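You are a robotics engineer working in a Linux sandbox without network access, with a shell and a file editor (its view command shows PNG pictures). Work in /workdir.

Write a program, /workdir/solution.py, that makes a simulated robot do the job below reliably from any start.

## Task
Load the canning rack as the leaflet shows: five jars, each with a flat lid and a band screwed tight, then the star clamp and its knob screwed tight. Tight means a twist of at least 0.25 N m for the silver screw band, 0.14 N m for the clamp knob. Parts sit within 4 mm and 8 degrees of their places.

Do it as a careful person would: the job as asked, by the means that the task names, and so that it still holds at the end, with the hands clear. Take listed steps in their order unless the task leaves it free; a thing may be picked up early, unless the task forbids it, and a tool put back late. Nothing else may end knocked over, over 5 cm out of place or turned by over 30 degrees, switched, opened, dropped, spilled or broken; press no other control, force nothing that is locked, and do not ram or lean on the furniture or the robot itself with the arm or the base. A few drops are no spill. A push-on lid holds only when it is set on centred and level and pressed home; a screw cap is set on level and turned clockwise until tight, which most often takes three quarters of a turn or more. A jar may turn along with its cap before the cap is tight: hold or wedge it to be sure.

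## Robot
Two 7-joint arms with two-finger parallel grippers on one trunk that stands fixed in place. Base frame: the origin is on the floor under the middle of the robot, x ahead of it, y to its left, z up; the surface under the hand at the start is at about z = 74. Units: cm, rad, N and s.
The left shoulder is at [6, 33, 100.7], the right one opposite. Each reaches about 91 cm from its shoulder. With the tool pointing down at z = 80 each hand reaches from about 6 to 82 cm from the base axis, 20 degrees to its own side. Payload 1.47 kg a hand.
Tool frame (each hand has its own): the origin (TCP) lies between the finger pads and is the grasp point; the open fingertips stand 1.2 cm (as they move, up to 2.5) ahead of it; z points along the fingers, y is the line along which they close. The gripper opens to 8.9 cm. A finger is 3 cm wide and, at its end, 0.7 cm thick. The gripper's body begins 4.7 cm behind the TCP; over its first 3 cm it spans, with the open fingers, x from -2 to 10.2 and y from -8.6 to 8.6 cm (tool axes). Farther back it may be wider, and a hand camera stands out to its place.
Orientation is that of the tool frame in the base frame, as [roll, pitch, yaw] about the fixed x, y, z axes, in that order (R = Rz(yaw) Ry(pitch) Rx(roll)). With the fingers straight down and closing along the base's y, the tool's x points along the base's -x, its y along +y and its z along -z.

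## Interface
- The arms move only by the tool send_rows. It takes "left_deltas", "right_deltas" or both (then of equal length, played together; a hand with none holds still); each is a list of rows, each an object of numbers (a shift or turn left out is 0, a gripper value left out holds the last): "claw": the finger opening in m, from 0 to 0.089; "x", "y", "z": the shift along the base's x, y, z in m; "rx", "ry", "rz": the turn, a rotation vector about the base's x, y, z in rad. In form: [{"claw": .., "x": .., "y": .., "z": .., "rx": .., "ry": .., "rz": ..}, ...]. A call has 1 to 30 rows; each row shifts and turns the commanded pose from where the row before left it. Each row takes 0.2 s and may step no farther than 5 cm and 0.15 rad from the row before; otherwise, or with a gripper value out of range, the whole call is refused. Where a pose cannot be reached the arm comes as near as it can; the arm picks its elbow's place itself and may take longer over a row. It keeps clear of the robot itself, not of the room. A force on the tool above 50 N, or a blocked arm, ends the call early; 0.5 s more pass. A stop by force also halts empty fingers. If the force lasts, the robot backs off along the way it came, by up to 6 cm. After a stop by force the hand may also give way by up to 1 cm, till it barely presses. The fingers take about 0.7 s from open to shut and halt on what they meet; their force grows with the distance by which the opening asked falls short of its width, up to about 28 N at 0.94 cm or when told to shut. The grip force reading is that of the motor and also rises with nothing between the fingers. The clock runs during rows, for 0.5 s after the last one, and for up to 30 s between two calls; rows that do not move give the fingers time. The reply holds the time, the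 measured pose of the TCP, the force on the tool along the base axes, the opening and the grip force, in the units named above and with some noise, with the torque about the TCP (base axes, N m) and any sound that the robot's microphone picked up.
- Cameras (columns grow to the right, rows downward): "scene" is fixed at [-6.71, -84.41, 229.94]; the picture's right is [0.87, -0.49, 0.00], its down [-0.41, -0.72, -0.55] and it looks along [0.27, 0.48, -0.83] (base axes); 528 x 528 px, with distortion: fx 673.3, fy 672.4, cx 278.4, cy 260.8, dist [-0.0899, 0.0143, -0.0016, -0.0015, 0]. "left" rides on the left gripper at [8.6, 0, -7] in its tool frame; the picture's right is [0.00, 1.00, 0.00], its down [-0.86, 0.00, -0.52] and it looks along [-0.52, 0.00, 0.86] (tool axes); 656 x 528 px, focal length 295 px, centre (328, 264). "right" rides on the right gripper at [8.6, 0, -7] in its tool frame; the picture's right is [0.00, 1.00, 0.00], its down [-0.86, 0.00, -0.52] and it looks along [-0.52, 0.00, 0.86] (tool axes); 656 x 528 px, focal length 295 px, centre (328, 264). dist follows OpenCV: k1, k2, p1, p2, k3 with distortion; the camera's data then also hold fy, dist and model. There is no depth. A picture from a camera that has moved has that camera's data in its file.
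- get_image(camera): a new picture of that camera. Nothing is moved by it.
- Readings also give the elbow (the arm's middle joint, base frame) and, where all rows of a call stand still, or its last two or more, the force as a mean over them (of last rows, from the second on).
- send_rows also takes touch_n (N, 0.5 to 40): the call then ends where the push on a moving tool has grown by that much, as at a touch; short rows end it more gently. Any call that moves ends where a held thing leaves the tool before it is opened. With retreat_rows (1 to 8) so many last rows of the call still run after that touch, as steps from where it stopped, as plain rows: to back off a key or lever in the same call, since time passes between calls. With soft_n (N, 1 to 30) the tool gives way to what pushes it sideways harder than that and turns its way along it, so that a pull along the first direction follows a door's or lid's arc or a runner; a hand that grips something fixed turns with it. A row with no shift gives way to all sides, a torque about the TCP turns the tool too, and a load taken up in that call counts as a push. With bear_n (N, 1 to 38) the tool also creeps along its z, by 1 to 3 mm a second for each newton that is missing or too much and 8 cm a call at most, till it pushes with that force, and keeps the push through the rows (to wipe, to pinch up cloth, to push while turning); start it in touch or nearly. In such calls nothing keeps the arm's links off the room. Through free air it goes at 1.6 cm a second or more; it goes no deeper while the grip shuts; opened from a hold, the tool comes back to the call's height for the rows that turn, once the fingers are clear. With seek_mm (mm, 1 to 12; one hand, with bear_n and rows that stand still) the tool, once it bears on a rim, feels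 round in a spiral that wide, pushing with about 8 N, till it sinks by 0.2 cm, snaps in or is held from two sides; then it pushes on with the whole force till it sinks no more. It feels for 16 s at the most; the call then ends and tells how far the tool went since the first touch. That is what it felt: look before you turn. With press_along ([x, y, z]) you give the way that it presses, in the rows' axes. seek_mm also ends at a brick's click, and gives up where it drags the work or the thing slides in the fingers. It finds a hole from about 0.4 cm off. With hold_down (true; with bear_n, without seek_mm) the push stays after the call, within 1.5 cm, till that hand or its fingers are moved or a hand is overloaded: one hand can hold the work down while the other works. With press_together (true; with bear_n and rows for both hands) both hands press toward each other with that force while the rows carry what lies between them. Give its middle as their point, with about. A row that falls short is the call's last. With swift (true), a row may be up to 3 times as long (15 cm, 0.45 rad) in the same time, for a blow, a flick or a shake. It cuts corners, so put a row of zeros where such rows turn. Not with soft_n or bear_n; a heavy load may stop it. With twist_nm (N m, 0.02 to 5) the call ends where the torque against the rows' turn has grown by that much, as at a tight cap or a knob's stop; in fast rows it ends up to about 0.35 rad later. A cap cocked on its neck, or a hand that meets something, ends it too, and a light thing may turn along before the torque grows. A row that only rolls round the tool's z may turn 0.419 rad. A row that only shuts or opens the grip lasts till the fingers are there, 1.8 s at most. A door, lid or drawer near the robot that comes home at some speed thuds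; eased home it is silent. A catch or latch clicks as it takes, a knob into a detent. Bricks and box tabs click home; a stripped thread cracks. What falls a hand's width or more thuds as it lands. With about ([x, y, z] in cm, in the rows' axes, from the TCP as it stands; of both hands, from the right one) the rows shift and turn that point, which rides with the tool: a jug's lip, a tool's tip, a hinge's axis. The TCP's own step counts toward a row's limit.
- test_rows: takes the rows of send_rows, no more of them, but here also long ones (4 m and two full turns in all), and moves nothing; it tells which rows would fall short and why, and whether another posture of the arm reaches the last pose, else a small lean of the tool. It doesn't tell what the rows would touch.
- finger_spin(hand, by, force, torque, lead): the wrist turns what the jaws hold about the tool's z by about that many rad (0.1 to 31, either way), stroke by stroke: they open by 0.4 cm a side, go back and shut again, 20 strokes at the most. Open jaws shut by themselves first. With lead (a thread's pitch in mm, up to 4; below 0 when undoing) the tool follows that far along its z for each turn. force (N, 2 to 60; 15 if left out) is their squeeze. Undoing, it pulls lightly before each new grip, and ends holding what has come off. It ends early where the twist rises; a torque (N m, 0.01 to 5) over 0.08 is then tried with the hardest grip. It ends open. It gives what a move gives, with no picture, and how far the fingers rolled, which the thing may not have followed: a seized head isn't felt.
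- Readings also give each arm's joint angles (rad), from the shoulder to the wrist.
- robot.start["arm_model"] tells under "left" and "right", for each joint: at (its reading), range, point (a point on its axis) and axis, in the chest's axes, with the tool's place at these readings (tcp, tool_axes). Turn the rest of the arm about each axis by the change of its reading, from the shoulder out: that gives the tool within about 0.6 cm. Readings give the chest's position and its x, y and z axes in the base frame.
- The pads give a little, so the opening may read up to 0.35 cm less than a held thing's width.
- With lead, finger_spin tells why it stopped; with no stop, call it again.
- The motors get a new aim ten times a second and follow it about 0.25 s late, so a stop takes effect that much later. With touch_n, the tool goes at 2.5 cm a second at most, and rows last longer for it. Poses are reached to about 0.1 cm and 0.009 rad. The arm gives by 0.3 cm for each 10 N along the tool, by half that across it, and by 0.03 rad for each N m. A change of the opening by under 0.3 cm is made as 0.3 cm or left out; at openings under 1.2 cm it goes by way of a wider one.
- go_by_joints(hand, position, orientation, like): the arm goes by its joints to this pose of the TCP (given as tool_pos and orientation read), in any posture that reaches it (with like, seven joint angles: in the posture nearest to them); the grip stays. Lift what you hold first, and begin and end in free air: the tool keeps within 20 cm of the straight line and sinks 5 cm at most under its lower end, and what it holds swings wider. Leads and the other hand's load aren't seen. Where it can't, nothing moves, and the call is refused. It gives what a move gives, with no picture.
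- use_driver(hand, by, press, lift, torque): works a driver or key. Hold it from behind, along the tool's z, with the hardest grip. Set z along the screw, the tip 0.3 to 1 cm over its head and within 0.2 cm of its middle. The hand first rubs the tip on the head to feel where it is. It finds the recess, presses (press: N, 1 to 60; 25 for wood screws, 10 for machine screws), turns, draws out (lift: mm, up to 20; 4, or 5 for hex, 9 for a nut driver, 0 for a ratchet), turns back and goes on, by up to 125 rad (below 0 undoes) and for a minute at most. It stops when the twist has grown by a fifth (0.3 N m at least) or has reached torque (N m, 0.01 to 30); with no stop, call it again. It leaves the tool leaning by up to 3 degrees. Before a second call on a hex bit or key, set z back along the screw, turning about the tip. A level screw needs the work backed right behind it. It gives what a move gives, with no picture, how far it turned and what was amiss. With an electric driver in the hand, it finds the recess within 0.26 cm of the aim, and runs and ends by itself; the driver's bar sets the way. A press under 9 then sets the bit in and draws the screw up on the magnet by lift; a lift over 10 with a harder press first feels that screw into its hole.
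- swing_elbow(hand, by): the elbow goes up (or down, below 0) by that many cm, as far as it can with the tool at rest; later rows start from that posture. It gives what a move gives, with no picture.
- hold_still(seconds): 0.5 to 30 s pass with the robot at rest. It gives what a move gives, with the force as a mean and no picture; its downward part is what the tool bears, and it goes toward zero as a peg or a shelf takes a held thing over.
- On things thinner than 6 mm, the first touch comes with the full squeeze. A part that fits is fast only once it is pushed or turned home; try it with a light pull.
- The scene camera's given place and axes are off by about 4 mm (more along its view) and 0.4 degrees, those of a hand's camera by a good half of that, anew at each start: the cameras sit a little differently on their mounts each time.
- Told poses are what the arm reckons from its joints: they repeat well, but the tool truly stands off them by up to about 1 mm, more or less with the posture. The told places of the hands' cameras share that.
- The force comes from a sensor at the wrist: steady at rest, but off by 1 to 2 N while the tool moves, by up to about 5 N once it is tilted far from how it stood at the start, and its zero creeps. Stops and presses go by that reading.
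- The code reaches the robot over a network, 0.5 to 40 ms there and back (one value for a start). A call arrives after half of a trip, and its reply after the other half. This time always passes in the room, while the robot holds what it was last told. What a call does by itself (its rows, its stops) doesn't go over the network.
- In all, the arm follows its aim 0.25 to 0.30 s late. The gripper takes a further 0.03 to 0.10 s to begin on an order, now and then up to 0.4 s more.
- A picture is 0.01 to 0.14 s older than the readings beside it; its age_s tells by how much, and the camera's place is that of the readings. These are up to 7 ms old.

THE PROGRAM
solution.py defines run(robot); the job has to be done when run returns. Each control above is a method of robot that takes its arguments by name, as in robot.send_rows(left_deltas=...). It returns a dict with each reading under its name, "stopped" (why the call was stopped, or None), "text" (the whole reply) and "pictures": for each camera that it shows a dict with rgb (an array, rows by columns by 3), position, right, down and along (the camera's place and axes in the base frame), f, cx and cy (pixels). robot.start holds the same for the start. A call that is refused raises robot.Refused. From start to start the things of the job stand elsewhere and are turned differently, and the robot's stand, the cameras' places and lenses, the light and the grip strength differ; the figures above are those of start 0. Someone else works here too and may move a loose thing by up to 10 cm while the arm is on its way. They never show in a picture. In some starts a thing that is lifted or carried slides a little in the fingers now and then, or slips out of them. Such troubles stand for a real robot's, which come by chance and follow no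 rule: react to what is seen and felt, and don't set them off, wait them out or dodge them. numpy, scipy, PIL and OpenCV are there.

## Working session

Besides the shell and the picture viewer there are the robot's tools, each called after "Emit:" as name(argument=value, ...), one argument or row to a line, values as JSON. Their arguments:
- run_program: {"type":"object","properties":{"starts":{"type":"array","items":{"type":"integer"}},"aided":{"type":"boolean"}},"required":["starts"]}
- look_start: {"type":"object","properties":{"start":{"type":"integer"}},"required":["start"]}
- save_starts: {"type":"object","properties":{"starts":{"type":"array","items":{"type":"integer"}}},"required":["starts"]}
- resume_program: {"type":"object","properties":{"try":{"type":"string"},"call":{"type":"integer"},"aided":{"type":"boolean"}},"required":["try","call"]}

Start 0 reads:
time: 0.0
left_tool_pos: [42.39, 18.57, 101.71]
left_orientation: [-3.142, 0.0, -3.142]
left_contact_force: [0.0, 0.0, 0.0]
left_wrist_torque: [0.0, 0.0, 0.0]
left_finger_gap: 8.88
left_finger_force: 0.0
left_joint angles: [0.675, -0.302, -0.264, 2.194, -0.082, 1.241, -2.693]
left_elbow: [3.79, 36.51, 130.19]
right_tool_pos: [40.81, -21.79, 109.55]
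right_orientation: [-3.14, -0.001, -3.141]
right_contact_force: [0.0, 0.0, 0.0]
right_wrist_torque: [0.0, 0.0, 0.0]
right_finger_gap: 8.88
right_finger_force: 0.0
right_joint angles: [1.4, -0.6, -0.777, 2.021, -0.407, 1.578, -2.424]
right_elbow: [7.27, -46.89, 127.02]
chest position: [0.0, 0.01, 100.71]
chest axes: [[1.0, -0.0002, 0.0], [0.0002, 1.0, 0.0], [0.0, 0.0, 1.0]]
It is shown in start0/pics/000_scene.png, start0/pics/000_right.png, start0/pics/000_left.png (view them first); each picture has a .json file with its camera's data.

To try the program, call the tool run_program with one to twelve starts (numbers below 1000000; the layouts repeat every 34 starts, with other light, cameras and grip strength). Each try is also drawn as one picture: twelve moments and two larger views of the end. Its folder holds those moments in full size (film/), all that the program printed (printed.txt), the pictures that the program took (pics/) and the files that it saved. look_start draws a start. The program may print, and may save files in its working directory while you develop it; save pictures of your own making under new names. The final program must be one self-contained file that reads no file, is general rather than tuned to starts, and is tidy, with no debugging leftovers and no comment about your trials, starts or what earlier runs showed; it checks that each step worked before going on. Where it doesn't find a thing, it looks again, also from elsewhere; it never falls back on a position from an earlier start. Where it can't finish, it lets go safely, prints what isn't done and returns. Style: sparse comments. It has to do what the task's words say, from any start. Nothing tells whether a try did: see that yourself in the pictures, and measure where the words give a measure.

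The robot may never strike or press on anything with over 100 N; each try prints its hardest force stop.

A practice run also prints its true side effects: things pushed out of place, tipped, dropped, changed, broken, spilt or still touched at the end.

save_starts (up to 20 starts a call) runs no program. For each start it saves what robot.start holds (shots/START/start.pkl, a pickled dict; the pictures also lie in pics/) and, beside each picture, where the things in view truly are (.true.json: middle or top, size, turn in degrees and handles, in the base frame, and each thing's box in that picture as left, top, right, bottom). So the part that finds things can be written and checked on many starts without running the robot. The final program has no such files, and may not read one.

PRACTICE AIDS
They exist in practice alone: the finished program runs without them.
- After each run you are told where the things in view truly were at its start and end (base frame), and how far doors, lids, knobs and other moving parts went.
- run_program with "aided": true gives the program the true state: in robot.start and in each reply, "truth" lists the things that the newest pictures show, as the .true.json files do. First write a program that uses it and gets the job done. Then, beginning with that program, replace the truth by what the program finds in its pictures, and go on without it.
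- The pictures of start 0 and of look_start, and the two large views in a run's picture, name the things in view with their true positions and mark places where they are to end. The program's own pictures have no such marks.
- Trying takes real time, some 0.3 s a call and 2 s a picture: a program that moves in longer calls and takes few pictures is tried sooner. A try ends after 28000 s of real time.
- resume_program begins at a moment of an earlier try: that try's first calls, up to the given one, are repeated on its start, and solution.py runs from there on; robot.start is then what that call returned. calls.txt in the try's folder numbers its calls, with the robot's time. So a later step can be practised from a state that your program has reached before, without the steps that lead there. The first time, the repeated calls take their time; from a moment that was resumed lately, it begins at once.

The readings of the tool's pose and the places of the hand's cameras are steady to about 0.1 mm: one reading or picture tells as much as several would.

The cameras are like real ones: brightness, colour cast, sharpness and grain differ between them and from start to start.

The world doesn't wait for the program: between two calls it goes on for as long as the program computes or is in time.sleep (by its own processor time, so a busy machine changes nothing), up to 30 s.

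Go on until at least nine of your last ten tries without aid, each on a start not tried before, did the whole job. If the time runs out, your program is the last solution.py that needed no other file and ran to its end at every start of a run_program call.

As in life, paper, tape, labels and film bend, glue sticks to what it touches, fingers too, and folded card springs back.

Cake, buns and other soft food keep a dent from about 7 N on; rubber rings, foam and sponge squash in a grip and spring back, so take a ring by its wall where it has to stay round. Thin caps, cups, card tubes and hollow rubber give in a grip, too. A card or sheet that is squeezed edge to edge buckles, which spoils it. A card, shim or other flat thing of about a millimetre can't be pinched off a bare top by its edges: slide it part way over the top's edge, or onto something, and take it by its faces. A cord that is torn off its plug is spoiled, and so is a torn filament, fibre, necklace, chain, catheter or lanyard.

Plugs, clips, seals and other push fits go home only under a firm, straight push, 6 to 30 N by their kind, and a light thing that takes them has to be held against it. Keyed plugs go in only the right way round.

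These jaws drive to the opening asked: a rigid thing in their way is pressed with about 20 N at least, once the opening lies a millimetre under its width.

```bash
cd /workdir; ls -laR . | head -50; cat start0/pics/*.json; nproc; free -g; python3 -c "import cv2, scipy, numpy; print(cv2.__version__, scipy.__version__, numpy.__version__)"
```

```text
.:
total 16
drwxr-xr-x  4 agent agent 4096 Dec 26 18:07 .
drwxr-xr-x 22 root  root  4096 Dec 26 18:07 ..
drwxr-xr-x  2 agent agent 4096 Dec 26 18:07 pics
drwxr-xr-x  3 agent agent 4096 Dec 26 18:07 start0

./pics:
total 8
drwxr-xr-x 2 agent agent 4096 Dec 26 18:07 .
drwxr-xr-x 4 agent agent 4096 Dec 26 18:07 ..

./start0:
total 12
drwxr-xr-x 3 agent agent 4096 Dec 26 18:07 .
drwxr-xr-x 4 agent agent 4096 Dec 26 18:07 ..
drwxr-xr-x 2 agent agent 4096 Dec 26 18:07 pics

./start0/pics:
total 1360
drwxr-xr-x 2 agent agent   4096 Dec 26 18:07 .
drwxr-xr-x 3 agent agent   4096 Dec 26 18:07 ..
-rw-r--r-- 1 agent agent    195 Jan  1  1970 000_left.json
-rw-r--r-- 1 agent agent 430398 Jan  1  1970 000_left.png
-rw-r--r-- 1 agent agent    193 Jan  1  1970 000_right.json
-rw-r--r-- 1 agent agent 469116 Jan  1  1970 000_right.png
-rw-r--r-- 1 agent agent    276 Jan  1  1970 000_scene.json
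-rw-r--r-- 1 agent agent 464895 Jan  1  1970 000_scene.png
{"position": [33.78, 18.55, 108.74], "right": [-0.0002, 1.0, -0.0005], "down": [0.8573, 0.0004, 0.5149], "along": [0.5149, -0.0004, -0.8573], "f": 295.3, "cx": 328.0, "cy": 264.0, "age_s": 0.028}{"position": [32.24, -21.75, 116.57], "right": [-0.0005, 1.0, -0.0026], "down": [0.8579, 0.0018, 0.514], "along": [0.514, -0.002, -0.8578], "f": 295.3, "cx": 328.0, "cy": 264.0, "age_s": 0.033}{"position": [-6.71, -84.41, 229.94], "right": [0.8696, -0.4937, 0.0], "down": [-0.4111, -0.724, -0.5539], "along": [0.2735, 0.4817, -0.8326], "f": 673.3, "cx": 278.4, "cy": 260.8, "fy": 672.4, "dist": [-0.0899, 0.0143, -0.0016, -0.0015, 0], "model": "radial", "age_s": 0.022}2
               total        used        free      shared  buff/cache   available
Mem:               3           0           3           0           0           3
Swap:              0           0           0
4.12.0 1.16.1 2.3.5
```

View /workdir/start0/pics/000_scene.png

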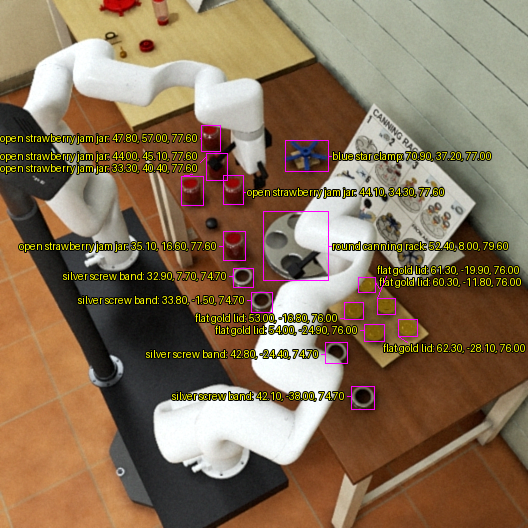

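View /workdir/start0/pics/000_right.png

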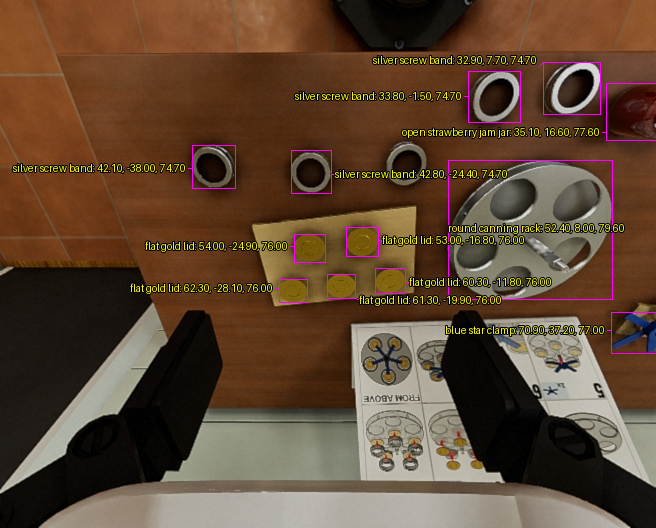

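View /workdir/start0/pics/000_left.png

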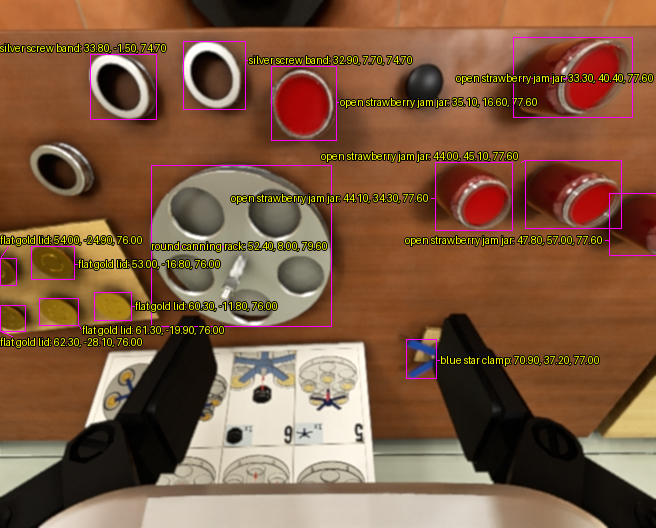

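Emit:
save_starts(
  starts=[0,1,2,3,4,5,6,7,8,9,10,11,12,13,14,15,16,17,18,19],
)

```text
shots/0: start.pkl, pics/000_scene.true.json, pics/000_right.true.json, pics/000_left.true.json
shots/1: start.pkl, pics/000_scene.true.json, pics/000_right.true.json, pics/000_left.true.json
shots/2: start.pkl, pics/000_scene.true.json, pics/000_right.true.json, pics/000_left.true.json
shots/3: start.pkl, pics/000_scene.true.json, pics/000_right.true.json, pics/000_left.true.json
shots/4: start.pkl, pics/000_scene.true.json, pics/000_right.true.json, pics/000_left.true.json
shots/5: start.pkl, pics/000_scene.true.json, pics/000_right.true.json, pics/000_left.true.json
shots/6: start.pkl, pics/000_scene.true.json, pics/000_right.true.json, pics/000_left.true.json
shots/7: start.pkl, pics/000_scene.true.json, pics/000_right.true.json, pics/000_left.true.json
shots/8: start.pkl, pics/000_scene.true.json, pics/000_right.true.json, pics/000_left.true.json
shots/9: start.pkl, pics/000_scene.true.json, pics/000_right.true.json, pics/000_left.true.json
shots/10: start.pkl, pics/000_scene.true.json, pics/000_right.true.json, pics/000_left.true.json
shots/11: start.pkl, pics/000_scene.true.json, pics/000_right.true.json, pics/000_left.true.json
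shots/12: start.pkl, pics/000_scene.true.json, pics/000_right.true.json, pics/000_left.true.json
shots/13: start.pkl, pics/000_scene.true.json, pics/000_right.true.json, pics/000_left.true.json
shots/14: start.pkl, pics/000_scene.true.json, pics/000_right.true.json, pics/000_left.true.json
shots/15: start.pkl, pics/000_scene.true.json, pics/000_right.true.json, pics/000_left.true.json
shots/16: start.pkl, pics/000_scene.true.json, pics/000_right.true.json, pics/000_left.true.json
shots/17: start.pkl, pics/000_scene.true.json, pics/000_right.true.json, pics/000_left.true.json
shots/18: start.pkl, pics/000_scene.true.json, pics/000_right.true.json, pics/000_left.true.json
shots/19: start.pkl, pics/000_scene.true.json, pics/000_right.true.json, pics/000_left.true.json
```

Emit:
look_start(
  start=1,
)

```text
time: 0.0
left_tool_pos: [37.58, 10.99, 107.98]
left_orientation: [-3.14, 0.0, -3.14]
left_contact_force: [0.0, 0.0, 0.0]
left_wrist_torque: [0.0, 0.0, 0.0]
left_finger_gap: 8.88
left_finger_force: 0.0
left_joint angles: [1.056, -0.344, -0.368, 2.037, -0.122, 1.428, -2.416]
left_elbow: [5.01, 38.5, 129.89]
right_tool_pos: [46.37, -35.16, 103.44]
right_orientation: [3.141, 0.0, -3.141]
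right_contact_force: [0.0, 0.0, 0.0]
right_wrist_torque: [0.0, 0.0, 0.0]
right_finger_gap: 8.88
right_finger_force: 0.0
right_joint angles: [-1.299, -0.555, 0.998, 2.086, 0.466, 1.4, 2.679]
right_elbow: [6.8, -19.29, 127.1]
chest position: [-0.02, 0.0, 100.71]
chest axes: [[1.0, 0.0, 0.0], [0.0, 1.0, 0.0], [0.0, 0.0, 1.0]]
pictures: runs/002_start1/pics/000_scene.png, runs/002_start1/pics/000_right.png, runs/002_start1/pics/000_left.png
```

Emit:
save_starts(
  starts=[20,21,22,23,24,25,26,27,28,29,30,31,32,33],
)

```text
shots/20: start.pkl, pics/000_scene.true.json, pics/000_right.true.json, pics/000_left.true.json
shots/21: start.pkl, pics/000_scene.true.json, pics/000_right.true.json, pics/000_left.true.json
shots/22: start.pkl, pics/000_scene.true.json, pics/000_right.true.json, pics/000_left.true.json
shots/23: start.pkl, pics/000_scene.true.json, pics/000_right.true.json, pics/000_left.true.json
shots/24: start.pkl, pics/000_scene.true.json, pics/000_right.true.json, pics/000_left.true.json
shots/25: start.pkl, pics/000_scene.true.json, pics/000_right.true.json, pics/000_left.true.json
shots/26: start.pkl, pics/000_scene.true.json, pics/000_right.true.json, pics/000_left.true.json
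shots/27: start.pkl, pics/000_scene.true.json, pics/000_right.true.json, pics/000_left.true.json
shots/28: start.pkl, pics/000_scene.true.json, pics/000_right.true.json, pics/000_left.true.json
shots/29: start.pkl, pics/000_scene.true.json, pics/000_right.true.json, pics/000_left.true.json
shots/30: start.pkl, pics/000_scene.true.json, pics/000_right.true.json, pics/000_left.true.json
shots/31: start.pkl, pics/000_scene.true.json, pics/000_right.true.json, pics/000_left.true.json
shots/32: start.pkl, pics/000_scene.true.json, pics/000_right.true.json, pics/000_left.true.json
shots/33: start.pkl, pics/000_scene.true.json, pics/000_right.true.json, pics/000_left.true.json
```

```bash
cd /workdir; cat shots/0/pics/000_scene.true.json; echo; python3 -c "
import pickle,pprint
d=pickle.load(open('shots/0/start.pkl','rb'))
for k,v in d.items():
    if k=='pictures':
        for c,p in v.items(): print(c,{a:(b if a!='rgb' else b.shape) for a,b in p.items()})
    else: print(k, v)
"
```

```text
{"time_s": 0.0, "things": [{"name": "round canning rack", "centre": [52.4, 8.0, 79.6], "size": [22.0, 22.0, 11.2], "yaw": -91.0, "tilt": 0, "foot_top_z": [74.0, 85.2], "box": [263, 211, 328, 280]}, {"name": "open strawberry jam jar", "centre": [44.1, 34.3, 77.6], "size": [5.8, 5.8, 7.2], "yaw": -109.0, "tilt": 0, "foot_top_z": [74.0, 81.2], "box": [223, 175, 243, 204]}, {"name": "flat gold lid", "centre": [60.3, -11.8, 76.0], "size": [4.8, 4.8, 0.5], "yaw": -83.0, "tilt": 0, "foot_top_z": [75.8, 76.3], "box": [358, 277, 375, 292]}, {"name": "open strawberry jam jar", "centre": [35.1, 16.6, 77.6], "size": [5.8, 5.8, 7.2], "yaw": 43.0, "tilt": 0, "foot_top_z": [74.0, 81.2], "box": [223, 231, 245, 260]}, {"name": "flat gold lid", "centre": [61.3, -19.9, 76.0], "size": [4.8, 4.8, 0.5], "yaw":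 -83.0, "tilt": 0, "foot_top_z": [75.8, 76.3], "box": [377, 298, 395, 314]}, {"name": "open strawberry jam jar", "centre": [33.3, 40.4, 77.6], "size": [5.8, 5.8, 7.2], "yaw": -31.0, "tilt": 0, "foot_top_z": [74.0, 81.2], "box": [181, 176, 203, 205]}, {"name": "flat gold lid", "centre": [62.3, -28.1, 76.0], "size": [4.8, 4.8, 0.5], "yaw": -83.0, "tilt": 0, "foot_top_z": [75.8, 76.3], "box": [398, 319, 417, 336]}, {"name": "open strawberry jam jar", "centre": [44.0, 45.1, 77.6], "size": [5.8, 5.8, 7.2], "yaw": 13.0, "tilt": 0, "foot_top_z": [74.0, 81.2], "box": [206, 153, 227, 180]}, {"name": "flat gold lid", "centre": [53.0, -16.8, 76.0], "size": [4.8, 4.8, 0.5], "yaw": -83.0, "tilt": 0, "foot_top_z": [75.8, 76.3], "box": [344, 302, 363, 319]}, {"name": "open strawberry jam jar", "centre": [47.8, 57.0, 77.6], "size": [5.8, 5.8, 7.2], "yaw": 97.0, "tilt": 0, "foot_top_z": [74.0, 81.2], "box": [201, 125, 220, 151]}, {"name": "flat gold lid", "centre": [54.0, -24.9, 76.0], "size": [4.8, 4.8, 0.5], "yaw": -83.0, "tilt": 0, "foot_top_z": [75.8, 76.3], "box": [364, 324, 384, 341]}, {"name": "blue star clamp", "centre": [70.9, 37.2, 77.0], "size": [13.4, 12.7, 1.6], "yaw": -63.0, "tilt": 0, "foot_top_z": [76.2, 77.8], "box": [285, 140, 328, 171]}, {"name": "silver screw band", "centre": [32.9, 7.7, 74.7], "size": [5.6, 5.4, 1.5], "yaw": 11.0, "tilt": 0, "foot_top_z": [74.0, 75.5], "box": [233, 268, 253, 287]}, {"name": "silver screw band", "centre": [33.8, -1.5, 74.7], "size": [5.6, 5.4, 1.5], "yaw": 65.0, "tilt": 0, "foot_top_z": [74.0, 75.5], "box": [251, 292, 272, 312]}, {"name": "silver screw band", "centre": [42.8, -24.4, 74.7], "size": [5.6, 5.4, 1.5], "yaw": 98.0, "tilt": 0, "foot_top_z": [74.0, 75.5], "box": [325, 342, 347, 363]}, {"name": "silver screw band", "centre":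 [42.1, -38.0, 74.7], "size": [5.6, 5.4, 1.5], "yaw": -27.0, "tilt": 0, "foot_top_z": [74.0, 75.5], "box": [351, 386, 374, 409]}]}
stopped None
text time: 0.0
left_tool_pos: [42.39, 18.57, 101.71]
left_orientation: [-3.142, 0.0, -3.142]
left_contact_force: [0.0, 0.0, 0.0]
left_wrist_torque: [0.0, 0.0, 0.0]
left_finger_gap: 8.88
left_finger_force: 0.0
left_joint angles: [0.675, -0.302, -0.264, 2.194, -0.082, 1.241, -2.693]
left_elbow: [3.79, 36.51, 130.19]
right_tool_pos: [40.81, -21.79, 109.55]
right_orientation: [-3.14, -0.001, -3.141]
right_contact_force: [0.0, 0.0, 0.0]
right_wrist_torque: [0.0, 0.0, 0.0]
right_finger_gap: 8.88
right_finger_force: 0.0
right_joint angles: [1.4, -0.6, -0.777, 2.021, -0.407, 1.578, -2.424]
right_elbow: [7.27, -46.89, 127.02]
chest position: [0.0, 0.01, 100.71]
chest axes: [[1.0, -0.0002, 0.0], [0.0002, 1.0, 0.0], [0.0, 0.0, 1.0]]
time 0.0
left_tool_pos [42.39, 18.57, 101.71]
left_orientation [-3.142, 0.0, -3.142]
left_contact_force [0.0, 0.0, 0.0]
left_wrist_torque [0.0, 0.0, 0.0]
left_finger_gap 8.88
left_finger_force 0.0
left_joint angles [0.675, -0.302, -0.264, 2.194, -0.082, 1.241, -2.693]
left_elbow [3.79, 36.51, 130.19]
right_tool_pos [40.81, -21.79, 109.55]
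right_orientation [-3.14, -0.001, -3.141]
right_contact_force [0.0, 0.0, 0.0]
right_wrist_torque [0.0, 0.0, 0.0]
right_finger_gap 8.88
right_finger_force 0.0
right_joint angles [1.4, -0.6, -0.777, 2.021, -0.407, 1.578, -2.424]
right_elbow [7.27, -46.89, 127.02]
chest position [0.0, 0.01, 100.71]
chest axes [[1.0, -0.0002, 0.0], [0.0002, 1.0, 0.0], [0.0, 0.0, 1.0]]
scene {'position': array([ -6.71, -84.41, 229.94]), 'right': array([ 0.8696, -0.4937,  0.    ]), 'down': array([-0.4111, -0.724 , -0.5539]), 'along': array([ 0.2735,  0.4817, -0.8326]), 'f': 673.3, 'cx': 278.4, 'cy': 260.8, 'fy': 672.4, 'dist': array([-0.0899,  0.0143, -0.0016, -0.0015,  0.    ]), 'model': 'radial', 'age_s': 0.022, 'rgb': (528, 528, 3)}
right {'position': array([ 32.24, -21.75, 116.57]), 'right': array([-5.0e-04,  1.0e+00, -2.6e-03]), 'down': array([0.8579, 0.0018, 0.514 ]), 'along': array([ 0.514 , -0.002 , -0.8578]), 'f': 295.3, 'cx': 328.0, 'cy': 264.0, 'age_s': 0.033, 'rgb': (528, 656, 3)}
left {'position': array([ 33.78,  18.55, 108.74]), 'right': array([-2.e-04,  1.e+00, -5.e-04]), 'down': array([8.573e-01, 4.000e-04, 5.149e-01]), 'along': array([ 5.149e-01, -4.000e-04, -8.573e-01]), 'f': 295.3, 'cx': 328.0, 'cy': 264.0, 'age_s': 0.028, 'rgb': (528, 656, 3)}
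arm_model {'left': {'at': [0.67492, -0.30159, -0.26302, 2.19353, -0.08151, 1.24145, -2.69234], 'range': [[-3.05433, 3.05433], [-2.02458, 2.05949], [-3.05433, 3.05433], [-0.05236, 3.15905], [-3.05433, 3.05433], [-1.65806, 3.10669], [-3.05433, 3.05433]], 'point': [[6.0, 33.0, 0.0], [6.0, 33.0, 0.0], [-0.79, 38.44, 27.98], [3.84, 36.48, 29.48], [35.54, 21.87, 25.69], [35.54, 21.87, 25.69], [42.38, 18.57, 15.99]], 'axis': [[0.0, 0.0, -1.0], [0.6249, 0.7807, 0.0], [0.2319, -0.1856, -0.9549], [0.4096, 0.909, -0.0772], [-0.8519, 0.4114, 0.324], [0.4348, 0.9005, -0.0001], [0.0006, -0.0002, 1.0]], 'slides': [False, False, False, False, False, False, False], 'tcp': [42.37, 18.57, 1.01], 'tool_axes': [[-1.0, 0.0006, 0.0006], [0.0006, 1.0, 0.0002], [-0.0006, 0.0002, -1.0]]}, 'right': {'at': [1.3994, -0.60127, -0.77597, 2.02092, -0.40753, 1.57795, -2.42426], 'range': [[-3.05433, 3.05433], [-2.02458, 2.05949], [-3.05433, 3.05433], [-0.05236, 3.15905], [-3.05433, 3.05433], [-1.65806, 3.10669], [-3.05433, 3.05433]], 'point': [[6.0, -33.0, 0.0], [6.0, -33.0, 0.0], [3.17, -49.33, 24.16], [7.32, -46.91, 26.28], [35.13, -26.74, 33.56], [35.13, -26.74, 33.56], [40.85, -21.77, 23.84]], 'axis': [[0.0, 0.0, 1.0], [-0.9853, 0.1706, 0.0], [-0.0965, -0.5573, 0.8247], [-0.6047, 0.6909, 0.3962], [0.7538, 0.6571, 0.0048], [-0.6571, 0.7538, -0.0002], [-0.0017, -0.0017, -1.0]], 'slides': [False, False, False, False, False, False, False], 'tcp': [40.82, -21.79, 8.86], 'tool_axes': [[-1.0, 0.0004, 0.0017], [0.0004, 1.0, -0.0017], [-0.0017, -0.0017, -1.0]]}}
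```

View /workdir/runs/002_start1/pics/000_scene.png

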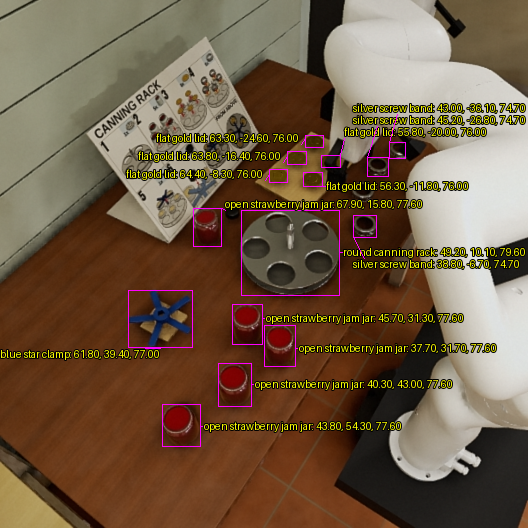

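```bash
cd /workdir; mkdir -p dev; cat > dev/layouts.py <<'E'
import json,pickle,numpy as np,cv2
from PIL import Image
def truth(s):
    out=[]
    for c in ['scene','left','right']:
        for t in json.load(open(f'shots/{s}/pics/000_{c}.true.json'))['things']:
            if not any(o['name']==t['name'] and o['centre']==t['centre'] for o in out): out.append(t)
    return out
if __name__=='__main__':
  names={}
  for s in range(34):
    T=truth(s); d=pickle.load(open(f'shots/{s}/start.pkl','rb'))
    print(s, 'cam',d['pictures']['scene']['position'],d['pictures']['scene']['f'], d['left_tool_pos'], d['right_tool_pos'])
    for n in sorted(set(t['name'] for t in T)):
        names.setdefault(n,[]).extend([t for t in T if t['name']==n])
  for n,l in names.items():
    c=np.array([t['centre'] for t in l]); print(n,len(l),c.min(0),c.max(0),set(tuple(t['size']) for t in l), set(k for t in l for k in t))
  for k in range(3):
    ims=[pickle.load(open(f'shots/{s}/start.pkl','rb'))['pictures']['scene']['rgb'] for s in range(12*k,min(34,12*k+12))]
    ims=[cv2.resize(i,(440,440),interpolation=cv2.INTER_AREA) for i in ims]
    while len(ims)<12: ims.append(ims[0]*0)
    Image.fromarray(np.vstack([np.hstack(ims[4*r:4*r+4]) for r in range(3)])).save(f'dev/scenes{k}.png')
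E
python3 dev/layouts.py
```

```text
0 cam [ -6.71 -84.41 229.94] 673.3 [42.39, 18.57, 101.71] [40.81, -21.79, 109.55]
1 cam [ 14.75  67.05 162.97] 490.9 [37.58, 10.99, 107.98] [46.37, -35.16, 103.44]
2 cam [-14.42 -38.09 153.97] 580.4 [47.92, 25.97, 101.08] [43.63, -15.41, 101.34]
3 cam [ 38.09  72.75 171.39] 495.8 [43.92, 14.63, 105.93] [40.97, -26.87, 109.6]
4 cam [ 31.66  94.81 148.6 ] 477.2 [44.01, 14.3, 102.89] [49.98, -30.06, 100.31]
5 cam [ 32.73 -77.91 143.54] 511.4 [44.46, 12.86, 103.27] [40.41, -22.61, 109.63]
6 cam [ 13.72  95.91 146.13] 519.3 [44.25, 13.67, 101.51] [42.94, -17.32, 107.26]
7 cam [  1.62  79.33 145.27] 554.5 [45.72, 7.2, 101.61] [40.63, -22.35, 107.04]
8 cam [ 40.64  86.51 143.43] 494.9 [45.04, 10.95, 101.05] [39.68, -23.78, 108.49]
9 cam [ 48.84  98.47 152.02] 477.1 [36.95, 12.98, 108.39] [42.76, -17.79, 105.43]
10 cam [ 11.09  76.23 159.11] 491.1 [45.14, 10.12, 100.75] [49.43, -25.4, 99.17]
11 cam [ 15.29  20.92 219.96] 617.8 [39.65, 23.81, 105.47] [43.25, -16.4, 101.64]
12 cam [ 37.67  91.42 146.87] 508.7 [45.05, 10.62, 99.73] [39.1, -24.8, 109.67]
13 cam [  5.06 122.1  167.94] 673.3 [42.45, 18.37, 102.49] [44.07, -13.92, 103.83]
14 cam [ 32.14  76.44 165.1 ] 448.6 [44.7, 11.97, 104.96] [44.1, -22.51, 101.07]
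15 cam [ 36.52  86.3  149.27] 514.3 [45.09, 10.45, 105.63] [41.19, -28.44, 104.7]
16 cam [  8.47 -37.81 171.02] 474.8 [44.92, 11.05, 103.89] [55.72, -32.73, 99.83]
17 cam [ 22.01  85.59 142.52] 496.4 [44.4, 13.02, 102.98] [41.15, -21.23, 103.85]
18 cam [ 20.5   76.89 163.04] 508.9 [44.35, 13.26, 101.73] [48.12, -23.28, 101.22]
19 cam [ 28.56  84.   166.81] 487.9 [48.31, 12.03, 100.33] [40.14, -23.1, 106.47]
20 cam [ 33.14  96.22 140.17] 520.2 [45.15, 10.17, 100.61] [41.87, -19.76, 104.98]
21 cam [ 24.09  78.73 166.39] 521.6 [43.77, 14.98, 102.2] [40.04, -23.13, 107.25]
22 cam [ 19.36  -8.54 188.88] 448.1 [45.12, 10.29, 104.02] [49.77, -27.33, 102.39]
23 cam [-18.32 135.04 176.54] 673.3 [38.42, 7.73, 109.5] [37.6, -27.02, 109.66]
24 cam [ 21.68  99.02 141.42] 492.3 [40.34, 22.7, 104.65] [42.08, -19.12, 106.96]
25 cam [ 19.78  78.03 152.85] 477.3 [44.7, 12.1, 105.32] [39.07, -24.7, 105.61]
26 cam [ 46.61 -33.65 172.41] 476.9 [39.91, 23.46, 107.14] [48.88, -7.83, 106.24]
27 cam [  8.29 -65.47 200.68] 673.3 [38.61, 6.61, 109.25] [41.03, -30.68, 104.79]
28 cam [ 12.18  90.04 151.56] 527.1 [42.19, 18.94, 108.42] [37.1, -12.58, 107.71]
29 cam [ 34.37  88.56 155.2 ] 481.3 [42.01, 19.4, 103.09] [42.32, -18.68, 108.35]
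30 cam [  16.11 -116.    189.85] 673.3 [48.97, 31.36, 100.26] [45.38, -9.28, 103.39]
31 cam [ 32.88  87.96 141.25] 524.4 [38.45, 7.37, 106.14] [42.89, -34.79, 101.46]
32 cam [ 37.52  76.08 170.76] 462.1 [37.53, 11.13, 109.58] [41.74, -19.94, 104.5]
33 cam [ 21.18  68.35 164.85] 475.8 [44.83, 11.5, 105.01] [46.9, -40.8, 109.47]
blue star clamp 34 [59.4 30.  77. ] [81.7 54.6 77. ] {(13.4, 12.7, 1.6)} {'yaw', 'foot_top_z', 'box', 'tilt', 'size', 'name', 'centre'}
flat gold lid 170 [ 53.  -33.5  76. ] [81.5  5.9 76. ] {(4.8, 4.8, 0.5)} {'yaw', 'foot_top_z', 'box', 'tilt', 'size', 'name', 'centre'}
open strawberry jam jar 170 [32.4 -0.2 77.6] [75.8 70.5 77.6] {(5.8, 5.8, 7.2)} {'yaw', 'foot_top_z', 'box', 'tilt', 'size', 'name', 'centre'}
round canning rack 34 [46.9  2.8 79.6] [68.  26.9 79.6] {(22.0, 22.0, 11.2)} {'yaw', 'foot_top_z', 'box', 'tilt', 'size', 'name', 'centre'}
silver screw band 136 [ 32.9 -44.   74.7] [83.1 21.2 74.7] {(5.6, 5.4, 1.5)} {'yaw', 'foot_top_z', 'box', 'tilt', 'size', 'name', 'centre'}
```

View /workdir/dev/scenes0.png

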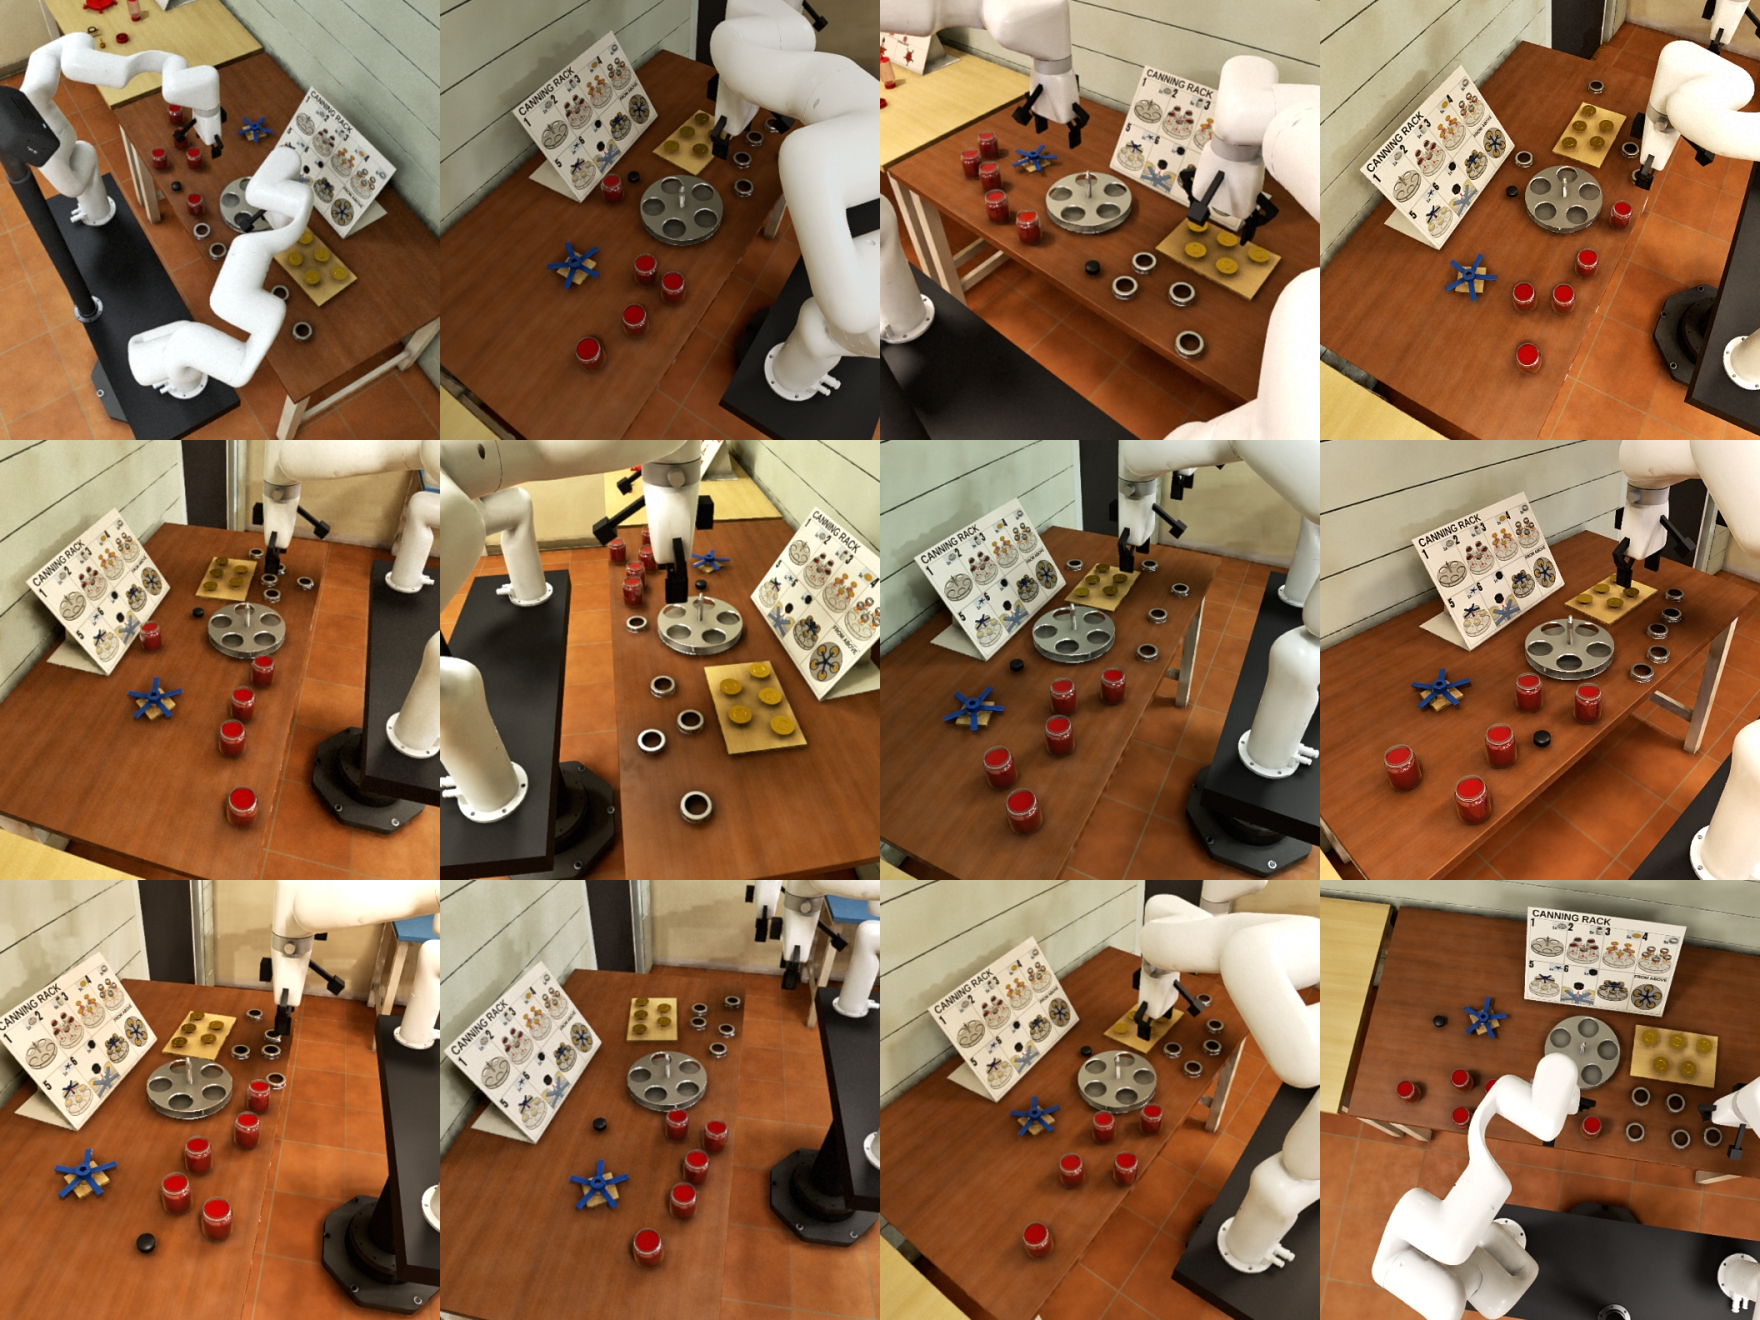

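```bash
cd /workdir; cat > dev/top.py <<'E'
import sys; sys.path.insert(0,'dev')
from layouts import *
def ortho(p,z,x0=20,x1=110,y0=-55,y1=80,s=3.2):
    xs=x1-np.arange(int((x1-x0)*s))/s; ys=y1-np.arange(int((y1-y0)*s))/s
    X,Y=np.meshgrid(xs,ys,indexing='ij')
    P=np.stack([X,Y,np.full_like(X,z)],-1)-p['position']
    a=P@p['right'];b=P@p['down'];c=P@p['along']
    a/=c;b/=c
    if 'dist' in p:
        k1,k2,p1,p2,k3=p['dist'];r=a*a+b*b;g=1+k1*r+k2*r*r
        a,b=a*g+2*p1*a*b+p2*(r+2*a*a),b*g+p1*(r+2*b*b)+2*p2*a*b
    return cv2.remap(p['rgb'],(a*p['f']+p['cx']).astype('f4'),(b*p.get('fy',p['f'])+p['cy']).astype('f4'),cv2.INTER_LINEAR)
ims=[]
for s in range(34):
    d=pickle.load(open(f'shots/{s}/start.pkl','rb'))
    im=ortho(d['pictures']['scene'],75).copy()
    for t in truth(s):
        x,y,_=t['centre']; cv2.circle(im,(int((80-y)*3.2),int((110-x)*3.2)),int(t['size'][0]*1.6),(0,255,0),1)
    cv2.putText(im,str(s),(5,20),0,0.7,(255,255,0),2)
    ims.append(im)
ims+= [ims[0]*0]*6
for k in range(2):
    Image.fromarray(np.vstack([np.hstack(ims[20*k+4*r:20*k+4*r+4]) for r in range(5)])).save(f'dev/top{k}.png')
d=pickle.load(open(f'shots/11/start.pkl','rb'))
Image.fromarray(cv2.resize(d['pictures']['scene']['rgb'][20:180,230:460],None,fx=5,fy=5,interpolation=cv2.INTER_CUBIC)).save('dev/leaf.png')
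E
python3 dev/top.py
```

```text
(no output)
```

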